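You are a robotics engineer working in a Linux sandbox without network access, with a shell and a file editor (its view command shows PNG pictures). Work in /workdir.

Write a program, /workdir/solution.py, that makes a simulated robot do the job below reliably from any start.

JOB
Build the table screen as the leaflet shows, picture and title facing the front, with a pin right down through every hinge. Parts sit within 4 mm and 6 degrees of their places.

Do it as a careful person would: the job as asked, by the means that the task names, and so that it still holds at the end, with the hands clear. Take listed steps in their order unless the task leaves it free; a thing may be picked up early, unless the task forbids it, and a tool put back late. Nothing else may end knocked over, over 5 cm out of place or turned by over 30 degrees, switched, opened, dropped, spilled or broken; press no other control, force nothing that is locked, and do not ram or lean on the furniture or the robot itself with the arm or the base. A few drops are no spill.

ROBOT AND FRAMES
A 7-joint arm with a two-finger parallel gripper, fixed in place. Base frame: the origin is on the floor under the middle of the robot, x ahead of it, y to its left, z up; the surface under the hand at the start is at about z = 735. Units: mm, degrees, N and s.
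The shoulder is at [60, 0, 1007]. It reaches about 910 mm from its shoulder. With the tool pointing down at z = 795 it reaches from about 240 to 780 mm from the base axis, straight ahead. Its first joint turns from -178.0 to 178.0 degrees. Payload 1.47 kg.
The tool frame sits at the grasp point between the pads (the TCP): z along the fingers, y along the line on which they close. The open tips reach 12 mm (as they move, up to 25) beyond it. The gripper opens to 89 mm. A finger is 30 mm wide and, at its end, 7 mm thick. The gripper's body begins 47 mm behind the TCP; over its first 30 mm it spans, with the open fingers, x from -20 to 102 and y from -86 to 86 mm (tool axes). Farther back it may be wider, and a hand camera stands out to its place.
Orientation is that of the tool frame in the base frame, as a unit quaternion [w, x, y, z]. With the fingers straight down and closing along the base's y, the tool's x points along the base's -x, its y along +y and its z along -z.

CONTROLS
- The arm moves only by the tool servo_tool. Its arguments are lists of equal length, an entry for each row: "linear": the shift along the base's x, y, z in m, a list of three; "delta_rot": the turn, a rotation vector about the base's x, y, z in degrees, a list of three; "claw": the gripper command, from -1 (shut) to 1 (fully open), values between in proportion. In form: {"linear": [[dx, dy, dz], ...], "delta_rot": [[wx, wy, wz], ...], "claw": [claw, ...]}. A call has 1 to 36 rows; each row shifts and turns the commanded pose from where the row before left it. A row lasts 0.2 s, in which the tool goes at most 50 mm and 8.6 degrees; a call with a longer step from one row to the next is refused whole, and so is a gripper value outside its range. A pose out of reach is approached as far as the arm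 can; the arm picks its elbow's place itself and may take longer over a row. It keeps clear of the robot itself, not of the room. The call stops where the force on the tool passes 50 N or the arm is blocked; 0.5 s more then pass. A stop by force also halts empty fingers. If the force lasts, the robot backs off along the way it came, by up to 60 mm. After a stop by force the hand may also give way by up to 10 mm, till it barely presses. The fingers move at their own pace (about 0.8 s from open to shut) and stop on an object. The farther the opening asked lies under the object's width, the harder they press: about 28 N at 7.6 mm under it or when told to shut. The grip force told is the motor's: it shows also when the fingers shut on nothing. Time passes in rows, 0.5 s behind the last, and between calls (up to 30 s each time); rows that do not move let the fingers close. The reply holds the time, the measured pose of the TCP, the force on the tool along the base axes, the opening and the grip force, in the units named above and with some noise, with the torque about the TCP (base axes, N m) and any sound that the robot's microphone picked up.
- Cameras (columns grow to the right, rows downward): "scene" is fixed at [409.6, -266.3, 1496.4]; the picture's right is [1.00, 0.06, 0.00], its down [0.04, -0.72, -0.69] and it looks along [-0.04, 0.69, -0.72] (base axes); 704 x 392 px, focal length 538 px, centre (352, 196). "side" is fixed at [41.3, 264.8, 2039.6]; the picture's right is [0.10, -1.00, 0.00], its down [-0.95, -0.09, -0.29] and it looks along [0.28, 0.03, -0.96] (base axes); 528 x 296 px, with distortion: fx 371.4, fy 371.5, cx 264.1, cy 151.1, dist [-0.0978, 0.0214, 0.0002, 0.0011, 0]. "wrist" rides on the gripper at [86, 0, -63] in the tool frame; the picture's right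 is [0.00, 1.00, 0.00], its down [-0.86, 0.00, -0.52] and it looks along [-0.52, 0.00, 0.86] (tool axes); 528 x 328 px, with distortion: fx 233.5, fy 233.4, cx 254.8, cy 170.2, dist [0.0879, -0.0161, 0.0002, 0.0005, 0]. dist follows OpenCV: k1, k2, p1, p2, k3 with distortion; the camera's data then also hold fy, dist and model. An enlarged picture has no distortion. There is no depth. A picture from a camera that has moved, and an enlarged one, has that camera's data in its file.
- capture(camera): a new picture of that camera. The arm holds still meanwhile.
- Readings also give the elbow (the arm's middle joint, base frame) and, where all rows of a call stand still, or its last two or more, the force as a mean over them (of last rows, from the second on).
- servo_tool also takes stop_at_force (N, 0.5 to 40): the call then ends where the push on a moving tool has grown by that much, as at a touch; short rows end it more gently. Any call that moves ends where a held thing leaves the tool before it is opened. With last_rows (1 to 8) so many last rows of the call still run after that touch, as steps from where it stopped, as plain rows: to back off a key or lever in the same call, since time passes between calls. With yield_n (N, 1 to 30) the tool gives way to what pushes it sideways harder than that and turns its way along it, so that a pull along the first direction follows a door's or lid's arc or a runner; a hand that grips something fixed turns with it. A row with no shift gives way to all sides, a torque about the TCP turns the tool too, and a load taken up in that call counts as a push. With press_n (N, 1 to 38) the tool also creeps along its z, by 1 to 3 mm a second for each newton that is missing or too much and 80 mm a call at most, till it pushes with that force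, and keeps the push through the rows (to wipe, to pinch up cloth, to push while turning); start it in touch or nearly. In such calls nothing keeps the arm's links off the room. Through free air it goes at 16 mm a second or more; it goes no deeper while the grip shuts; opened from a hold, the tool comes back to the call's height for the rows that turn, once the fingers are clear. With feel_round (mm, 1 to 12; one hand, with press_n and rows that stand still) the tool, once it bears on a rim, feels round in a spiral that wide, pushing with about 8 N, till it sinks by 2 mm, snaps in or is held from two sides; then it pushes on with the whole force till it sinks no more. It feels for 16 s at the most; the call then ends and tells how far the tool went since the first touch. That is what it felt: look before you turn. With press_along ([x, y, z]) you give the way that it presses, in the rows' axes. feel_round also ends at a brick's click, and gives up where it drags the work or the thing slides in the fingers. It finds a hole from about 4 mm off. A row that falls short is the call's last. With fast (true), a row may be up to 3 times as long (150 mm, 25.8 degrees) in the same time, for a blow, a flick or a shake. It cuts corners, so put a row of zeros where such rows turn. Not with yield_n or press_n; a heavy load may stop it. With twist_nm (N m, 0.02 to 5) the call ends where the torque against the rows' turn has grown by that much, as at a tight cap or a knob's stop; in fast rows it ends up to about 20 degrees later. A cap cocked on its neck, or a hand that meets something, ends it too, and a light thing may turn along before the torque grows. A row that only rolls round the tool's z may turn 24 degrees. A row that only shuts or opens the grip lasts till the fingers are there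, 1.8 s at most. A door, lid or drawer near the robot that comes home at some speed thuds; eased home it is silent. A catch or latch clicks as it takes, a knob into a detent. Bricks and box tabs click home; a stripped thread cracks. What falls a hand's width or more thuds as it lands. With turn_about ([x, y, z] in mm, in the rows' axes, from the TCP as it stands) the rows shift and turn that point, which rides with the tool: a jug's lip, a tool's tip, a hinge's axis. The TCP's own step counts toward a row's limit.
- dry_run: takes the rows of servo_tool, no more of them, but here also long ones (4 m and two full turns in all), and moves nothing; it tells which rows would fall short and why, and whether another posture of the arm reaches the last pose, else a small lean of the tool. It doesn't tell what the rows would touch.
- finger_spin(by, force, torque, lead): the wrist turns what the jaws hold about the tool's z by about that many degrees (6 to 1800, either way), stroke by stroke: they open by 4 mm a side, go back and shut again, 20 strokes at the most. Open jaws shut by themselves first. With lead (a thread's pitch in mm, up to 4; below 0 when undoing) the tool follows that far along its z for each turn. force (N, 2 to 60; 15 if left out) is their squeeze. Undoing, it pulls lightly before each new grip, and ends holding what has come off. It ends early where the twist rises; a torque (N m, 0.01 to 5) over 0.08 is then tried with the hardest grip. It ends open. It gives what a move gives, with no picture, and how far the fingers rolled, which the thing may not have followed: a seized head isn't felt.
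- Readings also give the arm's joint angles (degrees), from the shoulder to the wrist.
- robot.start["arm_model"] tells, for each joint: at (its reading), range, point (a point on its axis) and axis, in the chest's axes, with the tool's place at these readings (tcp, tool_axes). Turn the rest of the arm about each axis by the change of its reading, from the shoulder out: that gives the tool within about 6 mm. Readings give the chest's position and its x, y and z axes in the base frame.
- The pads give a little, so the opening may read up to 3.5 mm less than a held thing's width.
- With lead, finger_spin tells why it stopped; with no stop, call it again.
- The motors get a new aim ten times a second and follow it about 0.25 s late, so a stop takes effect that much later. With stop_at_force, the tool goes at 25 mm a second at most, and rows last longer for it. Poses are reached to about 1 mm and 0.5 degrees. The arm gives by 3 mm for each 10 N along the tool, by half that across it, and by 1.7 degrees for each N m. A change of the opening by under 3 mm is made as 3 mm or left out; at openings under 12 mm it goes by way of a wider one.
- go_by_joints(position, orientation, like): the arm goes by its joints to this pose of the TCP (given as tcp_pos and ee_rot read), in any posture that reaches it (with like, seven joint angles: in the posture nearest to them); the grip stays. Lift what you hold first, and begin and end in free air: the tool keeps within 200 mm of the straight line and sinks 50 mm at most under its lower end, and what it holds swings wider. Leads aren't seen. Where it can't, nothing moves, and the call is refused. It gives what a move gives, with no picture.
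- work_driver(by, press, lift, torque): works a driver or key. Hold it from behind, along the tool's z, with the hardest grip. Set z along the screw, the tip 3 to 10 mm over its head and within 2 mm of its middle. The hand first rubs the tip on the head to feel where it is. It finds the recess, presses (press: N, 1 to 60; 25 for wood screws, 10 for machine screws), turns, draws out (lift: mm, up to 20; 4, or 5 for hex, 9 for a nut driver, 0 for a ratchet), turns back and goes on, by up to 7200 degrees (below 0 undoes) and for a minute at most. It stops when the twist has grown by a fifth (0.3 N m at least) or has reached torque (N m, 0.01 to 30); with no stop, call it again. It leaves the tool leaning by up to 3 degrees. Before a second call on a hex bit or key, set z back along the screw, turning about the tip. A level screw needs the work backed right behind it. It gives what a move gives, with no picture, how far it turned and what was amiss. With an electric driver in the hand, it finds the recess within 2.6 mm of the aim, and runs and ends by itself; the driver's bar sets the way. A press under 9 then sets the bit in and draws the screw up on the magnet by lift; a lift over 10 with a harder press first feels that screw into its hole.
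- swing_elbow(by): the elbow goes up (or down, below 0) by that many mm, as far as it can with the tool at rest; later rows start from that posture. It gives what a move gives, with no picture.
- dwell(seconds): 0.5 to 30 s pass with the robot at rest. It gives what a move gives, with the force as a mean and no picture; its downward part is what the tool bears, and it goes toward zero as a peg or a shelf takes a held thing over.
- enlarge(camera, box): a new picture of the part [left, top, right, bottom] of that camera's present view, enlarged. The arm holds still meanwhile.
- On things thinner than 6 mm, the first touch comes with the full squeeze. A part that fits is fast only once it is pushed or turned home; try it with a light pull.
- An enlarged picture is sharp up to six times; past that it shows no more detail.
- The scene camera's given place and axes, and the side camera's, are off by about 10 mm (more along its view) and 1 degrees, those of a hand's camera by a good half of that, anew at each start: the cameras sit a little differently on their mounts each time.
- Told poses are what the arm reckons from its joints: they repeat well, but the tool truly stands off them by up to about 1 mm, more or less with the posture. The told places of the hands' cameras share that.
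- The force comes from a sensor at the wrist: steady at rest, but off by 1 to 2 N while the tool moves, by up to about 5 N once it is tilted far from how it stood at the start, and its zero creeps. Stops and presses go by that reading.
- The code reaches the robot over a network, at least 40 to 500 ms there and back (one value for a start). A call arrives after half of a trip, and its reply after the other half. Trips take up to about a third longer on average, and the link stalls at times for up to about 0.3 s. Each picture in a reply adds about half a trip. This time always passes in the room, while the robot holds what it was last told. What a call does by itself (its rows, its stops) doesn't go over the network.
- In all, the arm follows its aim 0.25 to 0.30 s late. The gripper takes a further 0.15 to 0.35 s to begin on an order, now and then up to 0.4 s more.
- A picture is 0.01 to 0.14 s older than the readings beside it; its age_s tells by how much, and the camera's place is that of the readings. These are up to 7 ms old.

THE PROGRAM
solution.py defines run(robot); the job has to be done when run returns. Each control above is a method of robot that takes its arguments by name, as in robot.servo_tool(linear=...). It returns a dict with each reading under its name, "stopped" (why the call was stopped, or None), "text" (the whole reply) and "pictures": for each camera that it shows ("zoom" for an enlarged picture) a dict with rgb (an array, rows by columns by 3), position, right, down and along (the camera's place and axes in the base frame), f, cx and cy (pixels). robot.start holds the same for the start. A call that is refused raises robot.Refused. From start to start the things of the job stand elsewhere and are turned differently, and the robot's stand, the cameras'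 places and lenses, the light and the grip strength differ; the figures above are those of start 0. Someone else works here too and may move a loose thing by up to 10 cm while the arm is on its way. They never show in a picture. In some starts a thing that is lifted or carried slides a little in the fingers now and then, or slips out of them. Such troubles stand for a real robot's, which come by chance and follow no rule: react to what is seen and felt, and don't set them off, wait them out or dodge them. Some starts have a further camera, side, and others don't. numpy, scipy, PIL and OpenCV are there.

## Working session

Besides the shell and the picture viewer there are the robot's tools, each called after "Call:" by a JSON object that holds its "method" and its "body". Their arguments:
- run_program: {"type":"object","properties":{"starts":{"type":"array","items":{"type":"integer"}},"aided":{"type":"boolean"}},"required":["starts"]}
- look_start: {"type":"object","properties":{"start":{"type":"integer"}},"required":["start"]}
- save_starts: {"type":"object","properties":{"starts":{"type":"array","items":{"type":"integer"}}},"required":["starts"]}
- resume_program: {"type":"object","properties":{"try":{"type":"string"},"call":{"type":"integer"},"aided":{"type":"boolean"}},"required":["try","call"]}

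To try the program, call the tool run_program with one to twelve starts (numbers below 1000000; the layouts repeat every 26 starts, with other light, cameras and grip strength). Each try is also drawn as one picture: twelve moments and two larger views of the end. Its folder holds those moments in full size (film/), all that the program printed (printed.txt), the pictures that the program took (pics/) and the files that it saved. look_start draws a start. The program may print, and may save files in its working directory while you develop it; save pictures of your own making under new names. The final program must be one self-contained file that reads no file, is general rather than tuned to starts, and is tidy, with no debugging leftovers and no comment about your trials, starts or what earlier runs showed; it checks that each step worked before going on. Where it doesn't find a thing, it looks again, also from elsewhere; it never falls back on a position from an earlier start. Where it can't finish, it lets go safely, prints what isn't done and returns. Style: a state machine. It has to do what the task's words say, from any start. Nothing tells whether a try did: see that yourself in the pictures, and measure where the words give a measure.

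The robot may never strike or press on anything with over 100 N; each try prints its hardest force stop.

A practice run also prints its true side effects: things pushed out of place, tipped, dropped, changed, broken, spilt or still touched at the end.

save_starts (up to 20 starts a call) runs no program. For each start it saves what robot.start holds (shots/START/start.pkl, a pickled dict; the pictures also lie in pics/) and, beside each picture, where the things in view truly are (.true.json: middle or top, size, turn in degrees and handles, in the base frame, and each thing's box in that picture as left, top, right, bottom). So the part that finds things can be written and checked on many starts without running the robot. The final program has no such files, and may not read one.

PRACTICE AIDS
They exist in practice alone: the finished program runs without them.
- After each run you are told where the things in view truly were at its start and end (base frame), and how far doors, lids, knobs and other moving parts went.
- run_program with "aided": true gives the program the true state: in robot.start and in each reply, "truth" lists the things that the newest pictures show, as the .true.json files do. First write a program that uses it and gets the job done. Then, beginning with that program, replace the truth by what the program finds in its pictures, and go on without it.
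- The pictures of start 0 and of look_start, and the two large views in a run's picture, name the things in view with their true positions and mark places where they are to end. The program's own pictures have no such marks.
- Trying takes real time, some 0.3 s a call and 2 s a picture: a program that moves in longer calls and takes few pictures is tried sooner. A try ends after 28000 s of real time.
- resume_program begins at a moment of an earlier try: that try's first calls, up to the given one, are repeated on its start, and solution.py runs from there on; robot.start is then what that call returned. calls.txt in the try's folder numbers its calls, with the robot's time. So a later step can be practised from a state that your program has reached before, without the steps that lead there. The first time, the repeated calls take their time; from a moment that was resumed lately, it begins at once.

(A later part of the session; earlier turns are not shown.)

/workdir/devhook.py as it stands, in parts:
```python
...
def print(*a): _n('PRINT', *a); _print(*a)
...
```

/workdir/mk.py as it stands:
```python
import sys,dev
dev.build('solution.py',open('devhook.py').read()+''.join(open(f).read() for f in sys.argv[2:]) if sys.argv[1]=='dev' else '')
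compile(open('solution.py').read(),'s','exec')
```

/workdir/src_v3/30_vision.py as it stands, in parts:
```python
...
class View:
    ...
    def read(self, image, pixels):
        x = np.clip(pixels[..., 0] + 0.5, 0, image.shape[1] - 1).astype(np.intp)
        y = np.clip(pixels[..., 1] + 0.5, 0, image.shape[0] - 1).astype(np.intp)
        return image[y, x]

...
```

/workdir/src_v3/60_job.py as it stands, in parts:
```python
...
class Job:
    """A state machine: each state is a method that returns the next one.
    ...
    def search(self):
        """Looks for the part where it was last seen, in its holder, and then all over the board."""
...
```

Call:
{"method": "run_program", "body": {"starts": [130,131,132,133,134,135,136,137,138,139,140,141]}}

```text
start 130: the program ran to its end; ended at 699 s after 318 calls; force stops 0; side effects: none; picture: runs/039_start130/film.png
truly, at the start (base frame, mm): purple screen leaf middle [563.0, 130.0, 803.0], turned -45.0 degrees; blue screen leaf middle [210.0, 603.0, 803.0], turned -45.0 degrees; teal screen leaf middle [680.0, 133.0, 803.0], turned -45.0 degrees; green screen leaf middle [334.0, 607.0, 803.0], turned -45.0 degrees; orange screen leaf middle [206.0, 486.0, 803.0], turned -45.0 degrees; red screen leaf middle [677.0, 263.0, 803.0], turned -45.0 degrees; hinge pin middle [268.0, 392.0, 797.0], turned -45.0 degrees; hinge pin middle [295.0, 366.0, 797.0], turned -45.0 degrees; hinge pin middle [322.0, 339.0, 797.0], turned -45.0 degrees; hinge pin middle [349.0, 312.0, 797.0], turned -45.0 degrees; hinge pin middle [375.0, 285.0, 797.0], turned -45.0 degrees; title plate middle [461.0, 211.0, 759.0], turned -45.0 degrees
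truly, at the end (base frame, mm): purple screen leaf middle [410.0, 510.0, 821.0], turned -69.0 degrees; blue screen leaf middle [444.0, 478.0, 821.0], turned -20.0 degrees; teal screen leaf middle [480.0, 443.0, 821.0], turned -70.0 degrees; green screen leaf middle [516.0, 407.0, 821.0], turned -19.0 degrees; orange screen leaf middle [552.0, 371.0, 821.0], turned -70.0 degrees; red screen leaf middle [583.0, 336.0, 821.0], turned -20.0 degrees; hinge pin middle [418.0, 488.0, 845.0], turned -45.0 degrees; hinge pin middle [562.0, 345.0, 845.0], turned -45.0 degrees; hinge pin middle [542.0, 397.0, 845.0], turned -45.0 degrees; hinge pin middle [471.0, 469.0, 845.0], turned -45.0 degrees; hinge pin middle [490.0, 416.0, 845.0], turned -29.0 degrees; title plate middle [466.0, 393.0, 777.0], turned -45.0 degrees; slate plinth middle [489.0, 416.0, 762.0], turned -45.0 degrees; screen board middle [450.0, 377.0, 782.0], turned -45.0 degrees; screen leaflet middle [665.0, 590.0, 868.0], turned -50.0 degrees; yellow duster middle [891.0, 335.0, 751.0], its own corners [[929.0, 336.0, 736.0], [923.0, 408.0, 744.0], [906.0, 375.0, 762.0], [895.0, 215.0, 736.0]], 30% lying open
The screen is built.

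start 131: the program ran to its end; ended at 713 s after 323 calls; force stops 0; side effects: none; picture: runs/039_start131/film.png
truly, at the start (base frame, mm): purple screen leaf middle [563.0, 130.0, 803.0], turned -45.0 degrees; blue screen leaf middle [210.0, 603.0, 803.0], turned -45.0 degrees; teal screen leaf middle [680.0, 133.0, 803.0], turned -45.0 degrees; green screen leaf middle [334.0, 607.0, 803.0], turned -45.0 degrees; orange screen leaf middle [206.0, 486.0, 803.0], turned -45.0 degrees; red screen leaf middle [677.0, 263.0, 803.0], turned -45.0 degrees; hinge pin middle [268.0, 392.0, 797.0], turned -45.0 degrees; hinge pin middle [295.0, 366.0, 797.0], turned -45.0 degrees; hinge pin middle [322.0, 339.0, 797.0], turned -45.0 degrees; hinge pin middle [349.0, 312.0, 797.0], turned -45.0 degrees; hinge pin middle [375.0, 285.0, 797.0], turned -45.0 degrees; title plate middle [461.0, 211.0, 759.0], turned -45.0 degrees
truly, at the end (base frame, mm): purple screen leaf middle [410.0, 510.0, 821.0], turned -70.0 degrees; blue screen leaf middle [444.0, 478.0, 821.0], turned -20.0 degrees; teal screen leaf middle [480.0, 442.0, 821.0], turned -70.0 degrees; green screen leaf middle [516.0, 406.0, 821.0], turned -19.0 degrees; orange screen leaf middle [552.0, 371.0, 821.0], turned -70.0 degrees; red screen leaf middle [583.0, 337.0, 821.0], turned -20.0 degrees; hinge pin middle [471.0, 469.0, 845.0], turned -44.0 degrees; hinge pin middle [543.0, 397.0, 845.0], turned -44.0 degrees; hinge pin middle [562.0, 345.0, 845.0], turned -45.0 degrees; hinge pin middle [419.0, 488.0, 845.0], turned -44.0 degrees; hinge pin middle [490.0, 415.0, 845.0], turned -44.0 degrees; title plate middle [466.0, 392.0, 777.0], turned -45.0 degrees; slate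 plinth middle [489.0, 416.0, 762.0], turned -45.0 degrees; screen board middle [450.0, 377.0, 782.0], turned -45.0 degrees; screen leaflet middle [690.0, 572.0, 868.0], turned -49.0 degrees
The screen is built.

start 132: the program ran to its end; ended at 797 s after 313 calls; force stops 0; side effects: none; picture: runs/039_start132/film.png
truly, at the start (base frame, mm): purple screen leaf middle [563.0, 130.0, 803.0], turned -45.0 degrees; blue screen leaf middle [210.0, 603.0, 803.0], turned -45.0 degrees; teal screen leaf middle [680.0, 133.0, 803.0], turned -45.0 degrees; green screen leaf middle [334.0, 607.0, 803.0], turned -45.0 degrees; orange screen leaf middle [206.0, 486.0, 803.0], turned -45.0 degrees; red screen leaf middle [677.0, 263.0, 803.0], turned -45.0 degrees; hinge pin middle [268.0, 392.0, 797.0], turned -45.0 degrees; hinge pin middle [295.0, 366.0, 797.0], turned -45.0 degrees; hinge pin middle [322.0, 339.0, 797.0], turned -45.0 degrees; hinge pin middle [349.0, 312.0, 797.0], turned -45.0 degrees; hinge pin middle [375.0, 285.0, 797.0], turned -45.0 degrees; title plate middle [461.0, 211.0, 759.0], turned -45.0 degrees
truly, at the end (base frame, mm): purple screen leaf middle [410.0, 510.0, 821.0], turned -70.0 degrees; blue screen leaf middle [444.0, 478.0, 821.0], turned -20.0 degrees; teal screen leaf middle [480.0, 442.0, 821.0], turned -70.0 degrees; green screen leaf middle [516.0, 406.0, 821.0], turned -19.0 degrees; orange screen leaf middle [552.0, 370.0, 821.0], turned -70.0 degrees; red screen leaf middle [583.0, 336.0, 821.0], turned -20.0 degrees; hinge pin middle [470.0, 468.0, 845.0], turned -45.0 degrees; hinge pin middle [562.0, 344.0, 845.0], turned -45.0 degrees; hinge pin middle [543.0, 396.0, 845.0],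 turned -45.0 degrees; hinge pin middle [419.0, 488.0, 845.0], turned -45.0 degrees; hinge pin middle [490.0, 415.0, 845.0], turned -44.0 degrees; title plate middle [466.0, 392.0, 777.0], turned -45.0 degrees; slate plinth middle [489.0, 416.0, 762.0], turned -45.0 degrees; screen board middle [450.0, 377.0, 782.0], turned -45.0 degrees; screen leaflet middle [645.0, 620.0, 868.0], turned -52.0 degrees
The screen is built.

start 133: the program ran to its end; ended at 723 s after 328 calls; force stops 0; side effects: none; picture: runs/039_start133/film.png
truly, at the start (base frame, mm): purple screen leaf middle [528.0, 165.0, 803.0], turned -45.0 degrees; blue screen leaf middle [175.0, 639.0, 803.0], turned -45.0 degrees; teal screen leaf middle [645.0, 168.0, 803.0], turned -45.0 degrees; green screen leaf middle [298.0, 642.0, 803.0], turned -45.0 degrees; orange screen leaf middle [171.0, 522.0, 803.0], turned -45.0 degrees; red screen leaf middle [642.0, 299.0, 803.0], turned -45.0 degrees; hinge pin middle [233.0, 428.0, 797.0], turned -45.0 degrees; hinge pin middle [260.0, 401.0, 797.0], turned -45.0 degrees; hinge pin middle [286.0, 374.0, 797.0], turned -45.0 degrees; hinge pin middle [313.0, 347.0, 797.0], turned -45.0 degrees; hinge pin middle [340.0, 320.0, 797.0], turned -45.0 degrees; title plate middle [426.0, 246.0, 759.0], turned -45.0 degrees
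truly, at the end (base frame, mm): purple screen leaf middle [374.0, 545.0, 821.0], turned -70.0 degrees; blue screen leaf middle [409.0, 514.0, 821.0], turned -20.0 degrees; teal screen leaf middle [445.0, 477.0, 821.0], turned -70.0 degrees; green screen leaf middle [481.0, 442.0, 821.0], turned -19.0 degrees; orange screen leaf middle [517.0, 406.0, 821.0], turned -70.0 degrees; red screen leaf middle [548.0, 372.0, 821.0], turned -20.0 degrees; hinge pin middle [382.0, 523.0, 845.0], turned -48.0 degrees; hinge pin middle [507.0, 432.0, 845.0], turned -31.0 degrees; hinge pin middle [455.0, 451.0, 845.0], turned -45.0 degrees; hinge pin middle [527.0, 379.0, 845.0], turned -45.0 degrees; hinge pin middle [435.0, 504.0, 845.0], turned -42.0 degrees; title plate middle [431.0, 428.0, 777.0], turned -45.0 degrees; slate plinth middle [454.0, 451.0, 762.0], turned -45.0 degrees; screen board middle [415.0, 412.0, 782.0], turned -45.0 degrees; screen leaflet middle [641.0, 633.0, 868.0], turned -44.0 degrees; yellow duster middle [856.0, 370.0, 751.0], its own corners [[894.0, 371.0, 736.0], [888.0, 443.0, 744.0], [871.0, 410.0, 762.0], [860.0, 250.0, 736.0]], 30% lying open
The screen is built.

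start 134: the program ran to its end; ended at 765 s after 373 calls; force stops 0; side effects: none; picture: runs/039_start134/film.png
truly, at the start (base frame, mm): purple screen leaf middle [599.0, 94.0, 803.0], turned -45.0 degrees; blue screen leaf middle [245.0, 568.0, 803.0], turned -45.0 degrees; teal screen leaf middle [716.0, 98.0, 803.0], turned -45.0 degrees; green screen leaf middle [369.0, 571.0, 803.0], turned -45.0 degrees; orange screen leaf middle [242.0, 451.0, 803.0], turned -45.0 degrees; red screen leaf middle [712.0, 228.0, 803.0], turned -45.0 degrees; hinge pin middle [303.0, 357.0, 797.0], turned -45.0 degrees; hinge pin middle [330.0, 330.0, 797.0], turned -45.0 degrees; hinge pin middle [357.0, 303.0, 797.0], turned -45.0 degrees; hinge pin middle [384.0, 276.0, 797.0], turned -45.0 degrees; hinge pin middle [411.0, 250.0, 797.0], turned -45.0 degrees; title plate middle [496.0, 175.0, 759.0], turned -45.0 degrees
truly, at the end (base frame, mm): purple screen leaf middle [445.0, 475.0, 821.0], turned -70.0 degrees; blue screen leaf middle [479.0, 443.0, 821.0], turned -20.0 degrees; teal screen leaf middle [515.0, 407.0, 821.0], turned -70.0 degrees; green screen leaf middle [551.0, 371.0, 821.0], turned -19.0 degrees; orange screen leaf middle [587.0, 336.0, 821.0], turned -70.0 degrees; red screen leaf middle [619.0, 301.0, 821.0], turned -20.0 degrees; hinge pin middle [525.0, 380.0, 845.0], turned -44.0 degrees; hinge pin middle [597.0, 309.0, 845.0], turned -45.0 degrees; hinge pin middle [453.0, 453.0, 845.0], turned -51.0 degrees; hinge pin middle [578.0, 362.0, 845.0], turned -45.0 degrees; hinge pin middle [506.0, 433.0, 845.0], turned -57.0 degrees; title plate middle [501.0, 357.0, 777.0], turned -45.0 degrees; slate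 plinth middle [525.0, 380.0, 762.0], turned -45.0 degrees; screen board middle [486.0, 342.0, 782.0], turned -45.0 degrees; screen leaflet middle [688.0, 557.0, 868.0], turned -40.0 degrees
The screen is built.

start 135: the program ran to its end; ended at 779 s after 333 calls; force stops 0; side effects: none; picture: runs/039_start135/film.png
truly, at the start (base frame, mm): purple screen leaf middle [599.0, 165.0, 803.0], turned -45.0 degrees; blue screen leaf middle [245.0, 639.0, 803.0], turned -45.0 degrees; teal screen leaf middle [716.0, 168.0, 803.0], turned -45.0 degrees; green screen leaf middle [369.0, 642.0, 803.0], turned -45.0 degrees; orange screen leaf middle [242.0, 522.0, 803.0], turned -45.0 degrees; red screen leaf middle [712.0, 299.0, 803.0], turned -45.0 degrees; hinge pin middle [303.0, 428.0, 797.0], turned -45.0 degrees; hinge pin middle [330.0, 401.0, 797.0], turned -45.0 degrees; hinge pin middle [357.0, 374.0, 797.0], turned -45.0 degrees; hinge pin middle [384.0, 347.0, 797.0], turned -45.0 degrees; hinge pin middle [411.0, 320.0, 797.0], turned -45.0 degrees; title plate middle [496.0, 246.0, 759.0], turned -45.0 degrees; screen board middle [486.0, 412.0, 782.0], turned -45.0 degrees; slate plinth middle [525.0, 451.0, 762.0], turned -45.0 degrees
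truly, at the end (base frame, mm): purple screen leaf middle [445.0, 545.0, 821.0], turned -70.0 degrees; blue screen leaf middle [480.0, 514.0, 821.0], turned -20.0 degrees; teal screen leaf middle [515.0, 477.0, 821.0], turned -69.0 degrees; green screen leaf middle [552.0, 442.0, 821.0], turned -20.0 degrees; orange screen leaf middle [587.0, 406.0, 821.0], turned -70.0 degrees; red screen leaf middle [619.0, 372.0, 821.0], turned -20.0 degrees; hinge pin middle [453.0, 523.0, 845.0], turned -56.0 degrees; hinge pin middle [577.0, 432.0, 845.0], turned -44.0 degrees; hinge pin middle [597.0, 380.0, 845.0], turned -56.0 degrees; hinge pin middle [505.0, 504.0, 845.0], turned -44.0 degrees; hinge pin middle [525.0, 452.0, 845.0], turned -45.0 degrees; title plate middle [502.0, 428.0, 777.0], turned -45.0 degrees; slate plinth middle [525.0, 451.0, 762.0], turned -45.0 degrees; screen board middle [486.0, 412.0, 782.0], turned -45.0 degrees; screen leaflet middle [673.0, 640.0, 868.0], turned -42.0 degrees
carry: stopped in row 6: the held thing left the tool; the commanded pose is now the measured one
The screen is built.

start 136: the program ran to its end; ended at 758 s after 312 calls; force stops 0; side effects: none; picture: runs/039_start136/film.png
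truly, at the start (base frame, mm): purple screen leaf middle [563.0, 59.0, 803.0], turned -45.0 degrees; blue screen leaf middle [210.0, 532.0, 803.0], turned -45.0 degrees; teal screen leaf middle [680.0, 62.0, 803.0], turned -45.0 degrees; green screen leaf middle [334.0, 536.0, 803.0], turned -45.0 degrees; orange screen leaf middle [206.0, 416.0, 803.0], turned -45.0 degrees; red screen leaf middle [677.0, 193.0, 803.0], turned -45.0 degrees; hinge pin middle [268.0, 322.0, 797.0], turned -45.0 degrees; hinge pin middle [295.0, 295.0, 797.0], turned -45.0 degrees; hinge pin middle [322.0, 268.0, 797.0], turned -45.0 degrees; hinge pin middle [349.0, 241.0, 797.0], turned -45.0 degrees; hinge pin middle [375.0, 214.0, 797.0], turned -45.0 degrees; title plate middle [461.0, 140.0, 759.0], turned -45.0 degrees; screen board middle [450.0, 306.0, 782.0], turned -45.0 degrees
truly, at the end (base frame, mm): purple screen leaf middle [410.0, 439.0, 821.0], turned -69.0 degrees; blue screen leaf middle [444.0, 407.0, 821.0], turned -20.0 degrees; teal screen leaf middle [480.0, 371.0, 821.0], turned -70.0 degrees; green screen leaf middle [516.0, 336.0, 821.0], turned -20.0 degrees; orange screen leaf middle [552.0, 300.0, 821.0], turned -70.0 degrees; red screen leaf middle [584.0, 266.0, 821.0], turned -20.0 degrees; hinge pin middle [418.0, 417.0, 845.0], turned -45.0 degrees; hinge pin middle [543.0, 326.0, 845.0], turned -45.0 degrees; hinge pin middle [562.0, 274.0, 845.0], turned -61.0 degrees; hinge pin middle [470.0, 398.0, 845.0], turned -57.0 degrees; hinge pin middle [490.0, 345.0, 845.0], turned -45.0 degrees; title plate middle [466.0, 322.0, 777.0], turned -45.0 degrees; slate plinth middle [489.0, 345.0, 762.0], turned -45.0 degrees; screen board middle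 [450.0, 306.0, 782.0], turned -45.0 degrees; screen leaflet middle [636.0, 548.0, 868.0], turned -39.0 degrees; yellow duster middle [891.0, 264.0, 751.0], its own corners [[929.0, 265.0, 736.0], [923.0, 337.0, 744.0], [906.0, 304.0, 762.0], [895.0, 144.0, 736.0]], 30% lying open
The screen is built.

start 137: the program ran to its end; ended at 696 s after 312 calls; force stops 0; side effects: none; picture: runs/039_start137/film.png
truly, at the start (base frame, mm): purple screen leaf middle [563.0, 130.0, 803.0], turned -45.0 degrees; blue screen leaf middle [210.0, 603.0, 803.0], turned -45.0 degrees; teal screen leaf middle [680.0, 133.0, 803.0], turned -45.0 degrees; green screen leaf middle [334.0, 607.0, 803.0], turned -45.0 degrees; orange screen leaf middle [206.0, 486.0, 803.0], turned -45.0 degrees; red screen leaf middle [677.0, 263.0, 803.0], turned -45.0 degrees; hinge pin middle [268.0, 392.0, 797.0], turned -45.0 degrees; hinge pin middle [295.0, 366.0, 797.0], turned -45.0 degrees; hinge pin middle [322.0, 339.0, 797.0], turned -45.0 degrees; hinge pin middle [349.0, 312.0, 797.0], turned -45.0 degrees; hinge pin middle [375.0, 285.0, 797.0], turned -45.0 degrees; title plate middle [461.0, 211.0, 759.0], turned -45.0 degrees; screen board middle [450.0, 377.0, 782.0], turned -45.0 degrees; slate plinth middle [489.0, 416.0, 762.0], turned -45.0 degrees
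truly, at the end (base frame, mm): purple screen leaf middle [410.0, 510.0, 821.0], turned -70.0 degrees; blue screen leaf middle [444.0, 478.0, 821.0], turned -20.0 degrees; teal screen leaf middle [480.0, 442.0, 821.0], turned -70.0 degrees; green screen leaf middle [516.0, 407.0, 821.0], turned -20.0 degrees; orange screen leaf middle [552.0, 370.0, 821.0], turned -70.0 degrees; red screen leaf middle [583.0, 336.0, 821.0], turned -20.0 degrees; hinge pin middle [471.0, 468.0, 845.0], turned -46.0 degrees; hinge pin middle [562.0, 344.0, 845.0], turned -45.0 degrees; hinge pin middle [543.0, 396.0, 845.0], turned -46.0 degrees; hinge pin middle [490.0, 416.0, 845.0], turned -46.0 degrees; hinge pin middle [419.0, 487.0, 845.0], turned -45.0 degrees; title plate middle [466.0, 392.0, 777.0], turned -45.0 degrees; slate plinth middle [489.0, 416.0, 762.0], turned -45.0 degrees; screen leaflet middle [639.0, 591.0, 868.0], turned -41.0 degrees; screen board middle [450.0, 377.0, 782.0], turned -45.0 degrees; yellow duster middle [891.0, 335.0, 751.0], its own corners [[929.0, 336.0, 736.0], [923.0, 408.0, 744.0], [906.0, 375.0, 762.0], [895.0, 215.0, 736.0]], 30% lying open
The screen is built.

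start 138: the program ran to its end; ended at 666 s after 312 calls; force stops 0; side effects: none; picture: runs/039_start138/film.png
truly, at the start (base frame, mm): purple screen leaf middle [599.0, 94.0, 803.0], turned -45.0 degrees; blue screen leaf middle [245.0, 568.0, 803.0], turned -45.0 degrees; teal screen leaf middle [716.0, 98.0, 803.0], turned -45.0 degrees; green screen leaf middle [369.0, 571.0, 803.0], turned -45.0 degrees; orange screen leaf middle [242.0, 451.0, 803.0], turned -45.0 degrees; red screen leaf middle [712.0, 228.0, 803.0], turned -45.0 degrees; hinge pin middle [303.0, 357.0, 797.0], turned -45.0 degrees; hinge pin middle [330.0, 330.0, 797.0], turned -45.0 degrees; hinge pin middle [357.0, 303.0, 797.0], turned -45.0 degrees; hinge pin middle [384.0, 276.0, 797.0], turned -45.0 degrees; hinge pin middle [411.0, 250.0, 797.0], turned -45.0 degrees; title plate middle [496.0, 175.0, 759.0], turned -45.0 degrees; screen board middle [486.0, 342.0, 782.0], turned -45.0 degrees; slate plinth middle [525.0, 380.0, 762.0], turned -45.0 degrees
truly, at the end (base frame, mm): purple screen leaf middle [445.0, 474.0, 821.0], turned -69.0 degrees; blue screen leaf middle [480.0, 443.0, 821.0], turned -19.0 degrees; teal screen leaf middle [515.0, 407.0, 821.0], turned -70.0 degrees; green screen leaf middle [552.0, 371.0, 821.0], turned -20.0 degrees; orange screen leaf middle [587.0, 335.0, 821.0], turned -70.0 degrees; red screen leaf middle [619.0, 301.0, 821.0], turned -21.0 degrees; hinge pin middle [453.0, 452.0, 845.0], turned -45.0 degrees; hinge pin middle [578.0, 362.0, 845.0], turned -45.0 degrees; hinge pin middle [525.0, 381.0, 845.0], turned -44.0 degrees; hinge pin middle [598.0, 309.0, 845.0], turned -45.0 degrees;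 hinge pin middle [506.0, 433.0, 845.0], turned -45.0 degrees; title plate middle [502.0, 357.0, 777.0], turned -45.0 degrees; slate plinth middle [525.0, 380.0, 762.0], turned -45.0 degrees; screen board middle [486.0, 342.0, 782.0], turned -45.0 degrees; screen leaflet middle [693.0, 558.0, 868.0], turned -50.0 degrees
The screen is built.

start 139: the program ran to its end; ended at 670 s after 313 calls; force stops 0; side effects: none; picture: runs/039_start139/film.png
truly, at the start (base frame, mm): purple screen leaf middle [599.0, 94.0, 803.0], turned -45.0 degrees; blue screen leaf middle [245.0, 568.0, 803.0], turned -45.0 degrees; teal screen leaf middle [716.0, 98.0, 803.0], turned -45.0 degrees; green screen leaf middle [369.0, 571.0, 803.0], turned -45.0 degrees; orange screen leaf middle [242.0, 451.0, 803.0], turned -45.0 degrees; red screen leaf middle [712.0, 228.0, 803.0], turned -45.0 degrees; hinge pin middle [303.0, 357.0, 797.0], turned -45.0 degrees; hinge pin middle [330.0, 330.0, 797.0], turned -45.0 degrees; hinge pin middle [357.0, 303.0, 797.0], turned -45.0 degrees; hinge pin middle [384.0, 276.0, 797.0], turned -45.0 degrees; hinge pin middle [411.0, 250.0, 797.0], turned -45.0 degrees; title plate middle [496.0, 175.0, 759.0], turned -45.0 degrees; screen board middle [486.0, 342.0, 782.0], turned -45.0 degrees; slate plinth middle [525.0, 380.0, 762.0], turned -45.0 degrees
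truly, at the end (base frame, mm): purple screen leaf middle [445.0, 475.0, 821.0], turned -70.0 degrees; blue screen leaf middle [480.0, 443.0, 821.0], turned -19.0 degrees; teal screen leaf middle [515.0, 407.0, 821.0], turned -70.0 degrees; green screen leaf middle [552.0, 371.0, 821.0], turned -20.0 degrees; orange screen leaf middle [587.0, 335.0, 821.0], turned -70.0 degrees; red screen leaf middle [619.0, 301.0, 821.0], turned -20.0 degrees; hinge pin middle [453.0, 453.0, 845.0], turned -46.0 degrees; hinge pin middle [597.0, 309.0, 845.0], turned -45.0 degrees; hinge pin middle [578.0, 361.0, 845.0], turned -45.0 degrees; hinge pin middle [506.0, 433.0, 845.0], turned -45.0 degrees; hinge pin middle [526.0, 381.0, 845.0], turned -45.0 degrees; title plate middle [501.0, 357.0, 777.0], turned -45.0 degrees; slate plinth middle [525.0, 380.0, 762.0], turned -45.0 degrees; screen board middle [486.0, 342.0, 782.0], turned -45.0 degrees; screen leaflet middle [609.0, 628.0, 868.0], turned -40.0 degrees
The screen is built.

start 140: the program ran to its end; ended at 728 s after 312 calls; force stops 0; side effects: none; picture: runs/039_start140/film.png
truly, at the start (base frame, mm): purple screen leaf middle [528.0, 94.0, 803.0], turned -45.0 degrees; blue screen leaf middle [175.0, 568.0, 803.0], turned -45.0 degrees; teal screen leaf middle [645.0, 98.0, 803.0], turned -45.0 degrees; green screen leaf middle [298.0, 571.0, 803.0], turned -45.0 degrees; orange screen leaf middle [171.0, 451.0, 803.0], turned -45.0 degrees; red screen leaf middle [642.0, 228.0, 803.0], turned -45.0 degrees; hinge pin middle [233.0, 357.0, 797.0], turned -45.0 degrees; hinge pin middle [260.0, 330.0, 797.0], turned -45.0 degrees; hinge pin middle [286.0, 303.0, 797.0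], turned -45.0 degrees; hinge pin middle [313.0, 276.0, 797.0], turned -45.0 degrees; hinge pin middle [340.0, 250.0, 797.0], turned -45.0 degrees; title plate middle [426.0, 175.0, 759.0], turned -45.0 degrees; screen board middle [415.0, 342.0, 782.0], turned -45.0 degrees; slate plinth middle [454.0, 380.0, 762.0], turned -45.0 degrees
truly, at the end (base frame, mm): purple screen leaf middle [375.0, 474.0, 821.0], turned -70.0 degrees; blue screen leaf middle [409.0, 443.0, 821.0], turned -20.0 degrees; teal screen leaf middle [445.0, 407.0, 821.0], turned -70.0 degrees; green screen leaf middle [481.0, 371.0, 821.0], turned -19.0 degrees; orange screen leaf middle [516.0, 335.0, 821.0], turned -70.0 degrees; red screen leaf middle [548.0, 301.0, 821.0], turned -20.0 degrees; hinge pin middle [383.0, 452.0, 845.0], turned -45.0 degrees; hinge pin middle [526.0, 308.0, 845.0], turned -47.0 degrees; hinge pin middle [506.0, 362.0, 845.0], turned -43.0 degrees; hinge pin middle [436.0, 433.0, 845.0], turned -45.0 degrees; hinge pin middle [455.0, 380.0, 845.0], turned -45.0 degrees; title plate middle [431.0, 357.0, 777.0], turned -45.0 degrees; slate plinth middle [454.0, 380.0, 762.0], turned -45.0 degrees; screen leaflet middle [648.0, 546.0, 868.0], turned -37.0 degrees; screen board middle [415.0, 342.0, 782.0], turned -45.0 degrees; yellow duster middle [856.0, 300.0, 751.0], its own corners [[894.0, 301.0, 736.0], [888.0, 373.0, 744.0], [871.0, 340.0, 762.0], [860.0, 180.0, 736.0]], 30% lying open
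The screen is built.

start 141: the program ran to its end; ended at 776 s after 313 calls; force stops 0; side effects: none; picture: runs/039_start141/film.png
truly, at the start (base frame, mm): purple screen leaf middle [599.0, 165.0, 803.0], turned -45.0 degrees; blue screen leaf middle [245.0, 639.0, 803.0], turned -45.0 degrees; teal screen leaf middle [716.0, 168.0, 803.0], turned -45.0 degrees; green screen leaf middle [369.0, 642.0, 803.0], turned -45.0 degrees; orange screen leaf middle [242.0, 522.0, 803.0], turned -45.0 degrees; red screen leaf middle [712.0, 299.0, 803.0], turned -45.0 degrees; hinge pin middle [303.0, 428.0, 797.0], turned -45.0 degrees; hinge pin middle [330.0, 401.0, 797.0], turned -45.0 degrees; hinge pin middle [357.0, 374.0, 797.0], turned -45.0 degrees; hinge pin middle [384.0, 347.0, 797.0], turned -45.0 degrees; hinge pin middle [411.0, 320.0, 797.0], turned -45.0 degrees; title plate middle [496.0, 246.0, 759.0], turned -45.0 degrees; screen board middle [486.0, 412.0, 782.0], turned -45.0 degrees; slate plinth middle [525.0, 451.0, 762.0], turned -45.0 degrees
truly, at the end (base frame, mm): purple screen leaf middle [445.0, 545.0, 821.0], turned -69.0 degrees; blue screen leaf middle [479.0, 513.0, 821.0], turned -20.0 degrees; teal screen leaf middle [515.0, 478.0, 821.0], turned -69.0 degrees; green screen leaf middle [551.0, 442.0, 821.0], turned -20.0 degrees; orange screen leaf middle [587.0, 406.0, 821.0], turned -69.0 degrees; red screen leaf middle [619.0, 371.0, 821.0], turned -20.0 degrees; hinge pin middle [505.0, 504.0, 845.0], turned -42.0 degrees; hinge pin middle [577.0, 432.0, 845.0], turned -41.0 degrees; hinge pin middle [597.0, 380.0, 845.0], turned -54.0 degrees; hinge pin middle [525.0, 451.0, 845.0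], turned -44.0 degrees; hinge pin middle [453.0, 523.0, 845.0], turned -44.0 degrees; title plate middle [502.0, 428.0, 777.0], turned -45.0 degrees; slate plinth middle [525.0, 451.0, 762.0], turned -45.0 degrees; screen board middle [486.0, 412.0, 782.0], turned -45.0 degrees; screen leaflet middle [719.0, 614.0, 868.0], turned -43.0 degrees
The screen is built.
```

```bash
cd /workdir && python3 - <<'EOF'
import glob,cv2,numpy as np,json
for s in (134,138):
    L=[l.split() for l in open(f'runs/039_start{s}/calls.txt') if l[0].isdigit()]
    print(s,''.join({'servo_tool':'.','enlarge':'E','go_by_joints':'J'}.get(l[3],'?') for l in L))
F=sorted(glob.glob('runs/039_start134/pics/*.png')); print(len(F),F[:4],F[-1])
ims=[]
for f in F[17:]:
    a=cv2.resize(cv2.imread(f),(198,123),interpolation=cv2.INTER_AREA); cv2.putText(a,f.split('/')[-1][:3],(2,12),0,0.45,(0,255,255),1); ims.append(a)
while len(ims)%8: ims.append(ims[0]*0)
cv2.imwrite('tmp/a.png',np.vstack([np.hstack(ims[i:i+8]) for i in range(0,len(ims),8)]))
EOF
```

```text
134 ..E.E.E.E.E..J.E.E.E.E.E.E...E.E..E.E..E........E.......E..E........E.......E..E........E.......E..E........E.......E..E........E.......E..E........E.......E.E.E..E........E......E.E.E..E........E.....E.....E.....E.....E.....E......J..E.......J.E..E........E......E.E.E..E........E......E.E.E..E........E......E.E.E..E........E......E.E..E.J.E..E.E..E........E.......E.E.E.
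138 ..E.E.E.E.E.E.E.E.E.J.E.E...E.E..E.E..E........E.......E..E........E.......E..E........E.......E..E........E.......E..E........E.......E..E........E.......E.E.E..E........E......E.E.E..E........E......E.E.E..E........E......E.E.E..E........E......E.E.E..E........E......E.E..E.J.E..E.E..E.E........E.......E.E.E.
80 ['runs/039_start134/pics/000_scene.png', 'runs/039_start134/pics/000_side.png', 'runs/039_start134/pics/000_wrist.png', 'runs/039_start134/pics/004_zoom.png'] runs/039_start134/pics/422_zoom.png
```

View /workdir/tmp/a.png

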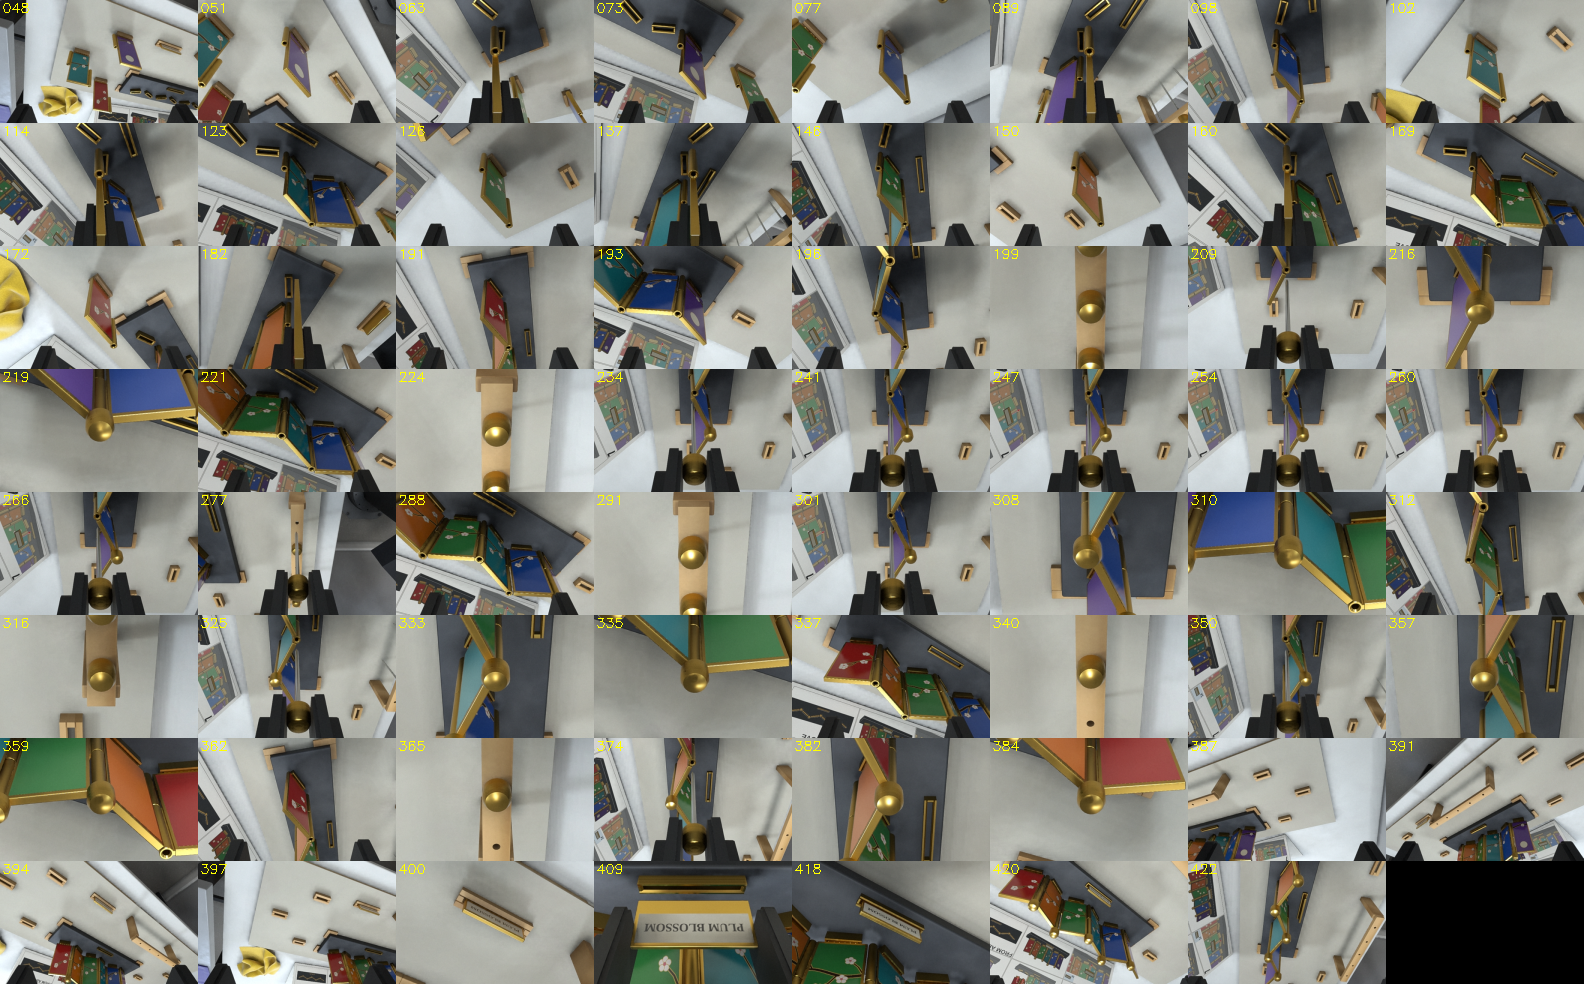

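```bash
cd /workdir && python3 - <<'EOF'
import cv2,numpy as np
ims=[]
for n in (234,241,247,254,266,301):
    a=cv2.imread(f'runs/039_start134/pics/{n}_zoom.png'); h,w=a.shape[:2]
    a=cv2.resize(a[:, w//2-int(w*.1):w//2+int(w*.1)],None,fx=700/h,fy=700/h,interpolation=cv2.INTER_CUBIC); cv2.putText(a,str(n),(2,16),0,0.6,(0,255,255),1); ims.append(a)
cv2.imwrite('tmp/a.png',np.hstack(ims))
EOF
sed -n '196,240p' runs/039_start134/calls.txt | tr '\n' ';' | sed 's/ s servo_tool//g'
```

```text
196 403.4 s enlarge;197 405.1;198 406.1;199 412.0;200 416.6;201 417.8;202 417.9 s enlarge;203 419.7;204 420.7;205 426.6;206 431.2;207 432.4;208 432.5 s enlarge;209 434.2;210 435.2;211 437.3;212 438.7;213 439.9;214 440.0 s enlarge;215 441.7;216 442.7;217 444.6;218 446.2;219 447.4;220 447.5 s enlarge;221 449.4;222 450.5;223 452.4;224 454.0;225 455.2;226 455.3 s enlarge;227 457.0;228 458.0;229 460.0;230 461.6;231 462.8;232 464.4;233 466.3 s go_by_joints;234 467.9;235 471.0;236 471.0 s enlarge;237 472.8;238 473.8;239 481.6;240 483.0;
```

View /workdir/tmp/a.png

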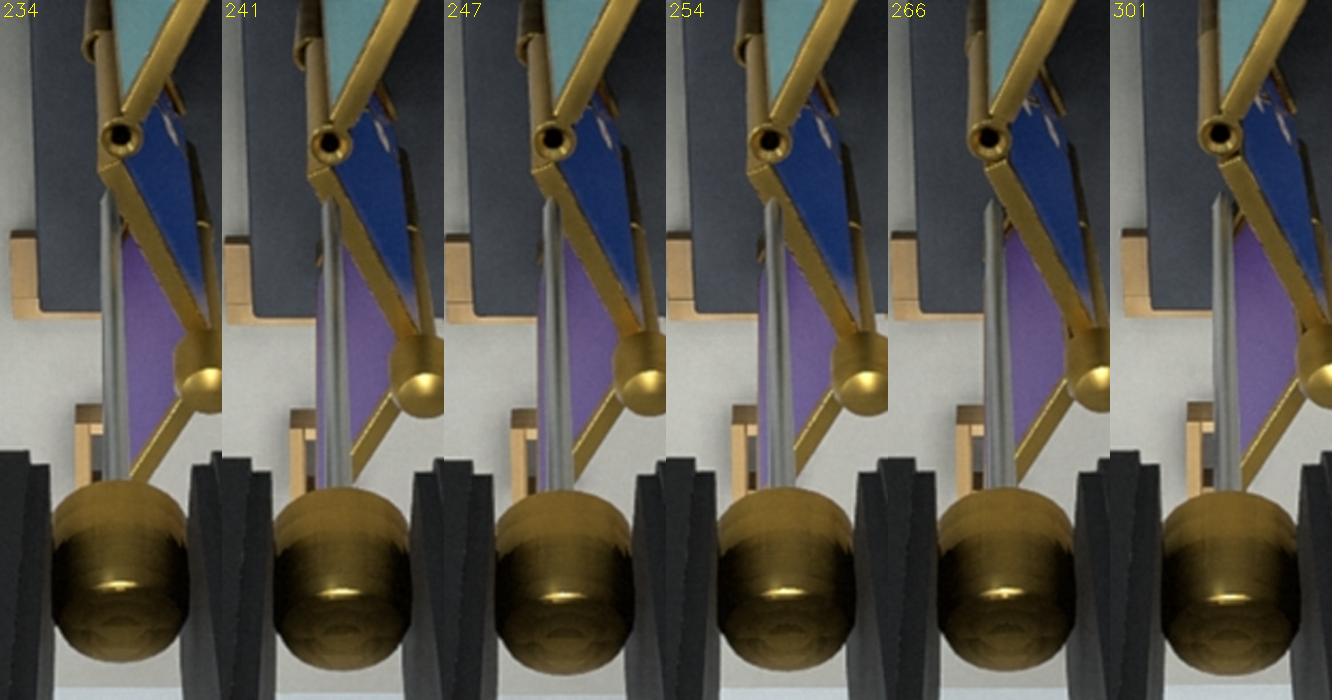

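```bash
cd /workdir && python3 - <<'EOF'
import glob,re,numpy as np
np.set_printoptions(precision=1,suppress=True,linewidth=200)
T=[];S=[]
for f in sorted(glob.glob('runs/02[6-9]*/notes.txt')+glob.glob('runs/03*/notes.txt')):
    L=open(f).read().split('\n'); last={}
    for k,l in enumerate(L):
        m=re.search(r'seen (\w+) leaf #\d+ \[.*?\] ([\d.]+) \[(.*?)\] TRUE \[(.*?)\] tilt (\d+)',l)
        if m:
            v=np.array(m[3].split(),float); T.append((np.hypot(v[3],v[4]),v[3],v[5],int(m[5])))
            if k and 'STRAIGHTENED' in L[k-1]: S.append((f[5:17],m[1],last.get(m[1]),round(v[3],1),int(m[5])))
            last[m[1]]=round(v[3],1)
T=np.array(T); print(len(T))
for a,b in ((0,.3),(.3,.5),(.5,.7),(.7,.9),(.9,1.1),(1.1,1.5),(1.5,9)):
    k=(T[:,0]>=a)&(T[:,0]<b); print(a,b,k.sum(),'true tilt',np.bincount(T[k,3].astype(int)))
print('yaw sd',T[:,2].std(),abs(T[:,2]).max())
for s in S: print(s)
EOF
grep -B3 -A2 "touch at" runs/0{2[6-9],3}*/notes.txt | grep "touch at" | awk -F'[][]' '{split($2,a," "); if (a[3]>14) print}' | cut -c1-130 | head -20
```

```text
472
0 0.3 292 true tilt [292]
0.3 0.5 139 true tilt [139]
0.5 0.7 33 true tilt [33]
0.7 0.9 1 true tilt [1]
0.9 1.1 0 true tilt []
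1.1 1.5 0 true tilt []
1.5 9 7 true tilt [0 0 6 0 1]
yaw sd 0.36165589346396554 1.7
('027_start67/', 'red', np.float64(2.0), np.float64(0.2), 0)
('030_start88/', 'purple', np.float64(4.5), np.float64(-2.0), 2)
('030_start88/', 'purple', np.float64(-2.0), np.float64(2.2), 2)
('030_start88/', 'purple', np.float64(2.2), np.float64(0.2), 0)
('033_start104', 'blue', np.float64(2.1), np.float64(0.1), 0)
('033_start114', 'red', np.float64(2.3), np.float64(0.1), 0)
('038_start44/', 'purple', np.float64(2.1), np.float64(0.0), 0)
runs/028_start82/notes.txt: 702.7    touch at [ 2.7 -0.2 76.6] aim [ 0.5  0.7 81.8]
runs/028_start82/notes.txt: 744.3    touch at [ 7.6  0.3 75.7] aim [ 0.4  0.2 81. ]
runs/028_start82/notes.txt: 778.3    touch at [  17.5 -173.1   27.6] aim [ 1.  -0.4 78.6]
runs/028_start82/notes.txt: 786.9    touch at [  16.3 -172.    27.5] aim [-0.2  0.8 78.5]
runs/028_start82/notes.txt: 874.0    touch at [  16.7 -171.6   29.6] aim [-0.1  0.7 80.6]
runs/028_start82/notes.txt: 882.1    touch at [  16.5 -171.9   28.8] aim [-0.3  0.3 79.9]
runs/028_start82/notes.txt: 890.3    touch at [  14.6 -172.6   28.5] aim [-0.5 -0.4 79.6]
runs/028_start82/notes.txt: 898.5    touch at [  19.  -172.    28.6] aim [ 0.5  0.3 79.6]
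runs/028_start82/notes.txt: 906.7    touch at [  16.8 -174.    28. ] aim [ 0.  -0.1 79.1]
runs/028_start82/notes.txt: 914.9    touch at [  16.4 -170.4   28.5] aim [-0.4  0.2 79.5]
runs/028_start82/notes.txt: 923.1    touch at [  14.1 -172.5   28.5] aim [ 0.7 -0.3 79.5]
runs/028_start82/notes.txt: 931.3    touch at [  19.8 -172.    28.1] aim [-0.3  0.2 79.1]
runs/028_start82/notes.txt: 938.1    touch at [  17.  -172.2   28.1] aim [ 0.2 -0.  76.1]
runs/028_start82/notes.txt:1031.2    touch at [ -28.  -173.4   28.5] aim [-0.3  0.7 79.6]
runs/028_start82/notes.txt:1105.6    touch at [ -27.  -172.9   27.7] aim [ 0.1  0.4 78.8]
runs/028_start82/notes.txt:1114.1    touch at [ -26.7 -173.4   28.5] aim [ 0.4 -0.1 79.6]
runs/028_start82/notes.txt:1165.9    touch at [ 0.6  0.4 90.4] aim [0.1 0.8 4.9]
runs/028_start82/notes.txt:1193.8    touch at [ -27.  -172.7   27.4] aim [ 0.1  0.6 78.5]
runs/028_start82/notes.txt:1202.3    touch at [ -27.  -173.6   27.5] aim [ 0.2 -0.3 78.6]
runs/028_start82/notes.txt:1276.5    touch at [ -27.1 -172.8   28.3] aim [-0.1  0.1 79.4]
```

```bash
cd /workdir && cat > x_stop.py <<'EOF'

_ch = Job.choose
def choose(self):
    return self.withdraw if self.parts[7].placed else _ch(self)
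Job.choose = choose
EOF
python3 mk.py dev x_stop.py; python3 - <<'EOF'
import cv2,numpy as np
ims=[]
for n in (123,221,288):
    a=cv2.imread(f'runs/039_start134/pics/{n}_zoom.png'); cv2.putText(a,str(n),(2,16),0,0.6,(0,255,255),1); ims.append(a)
ims.append(np.clip(cv2.absdiff(ims[1],ims[2]).astype(int)*2,0,255).astype(np.uint8))
cv2.imwrite('tmp/a.png',np.vstack([np.hstack(ims[:2]),np.hstack(ims[2:])]))
EOF
```

```text
(no output)
```

View /workdir/tmp/a.png

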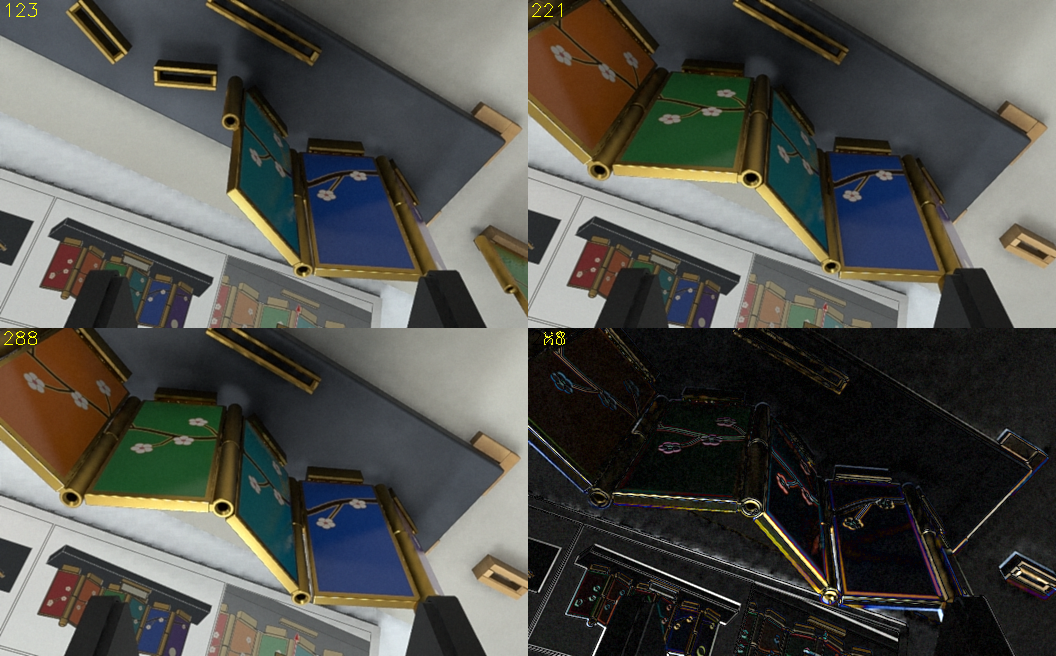

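Call:
{"method": "run_program", "body": {"starts": [134], "aided": true}}

```text
start 134: the program ran to its end; ended at 425 s after 206 calls; force stops 0; side effects: none; picture: runs/040_start134/film.png
truly, at the start (base frame, mm): purple screen leaf middle [599.0, 94.0, 803.0], turned -45.0 degrees; blue screen leaf middle [245.0, 568.0, 803.0], turned -45.0 degrees; teal screen leaf middle [716.0, 98.0, 803.0], turned -45.0 degrees; green screen leaf middle [369.0, 571.0, 803.0], turned -45.0 degrees; orange screen leaf middle [242.0, 451.0, 803.0], turned -45.0 degrees; red screen leaf middle [712.0, 228.0, 803.0], turned -45.0 degrees; hinge pin middle [303.0, 357.0, 797.0], turned -45.0 degrees; hinge pin middle [330.0, 330.0, 797.0], turned -45.0 degrees; hinge pin middle [357.0, 303.0, 797.0], turned -45.0 degrees; hinge pin middle [384.0, 276.0, 797.0], turned -45.0 degrees; hinge pin middle [411.0, 250.0, 797.0], turned -45.0 degrees; title plate middle [496.0, 175.0, 759.0], turned -45.0 degrees
truly, at the end (base frame, mm): purple screen leaf middle [445.0, 474.0, 821.0], turned -69.0 degrees; blue screen leaf middle [480.0, 443.0, 821.0], turned -20.0 degrees; teal screen leaf middle [515.0, 407.0, 821.0], turned -71.0 degrees; green screen leaf middle [551.0, 371.0, 821.0], turned -20.0 degrees; orange screen leaf middle [587.0, 335.0, 821.0], turned -70.0 degrees; red screen leaf middle [619.0, 301.0, 821.0], turned -20.0 degrees; hinge pin middle [303.0, 357.0, 797.0], turned -45.0 degrees; hinge pin middle [330.0, 330.0, 797.0], turned -45.0 degrees; hinge pin middle [454.0, 452.0, 845.0], turned -59.0 degrees; hinge pin middle [384.0, 276.0, 797.0], turned -45.0 degrees; hinge pin middle [507.0, 433.0, 845.0], turned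 -45.0 degrees; title plate middle [496.0, 175.0, 759.0], turned -45.0 degrees; slate plinth middle [525.0, 380.0, 762.0], turned -45.0 degrees; screen leaflet middle [688.0, 557.0, 868.0], turned -40.0 degrees; screen board middle [486.0, 342.0, 782.0], turned -45.0 degrees
Not done: pin 3, pin 4, pin 5, title plate
```

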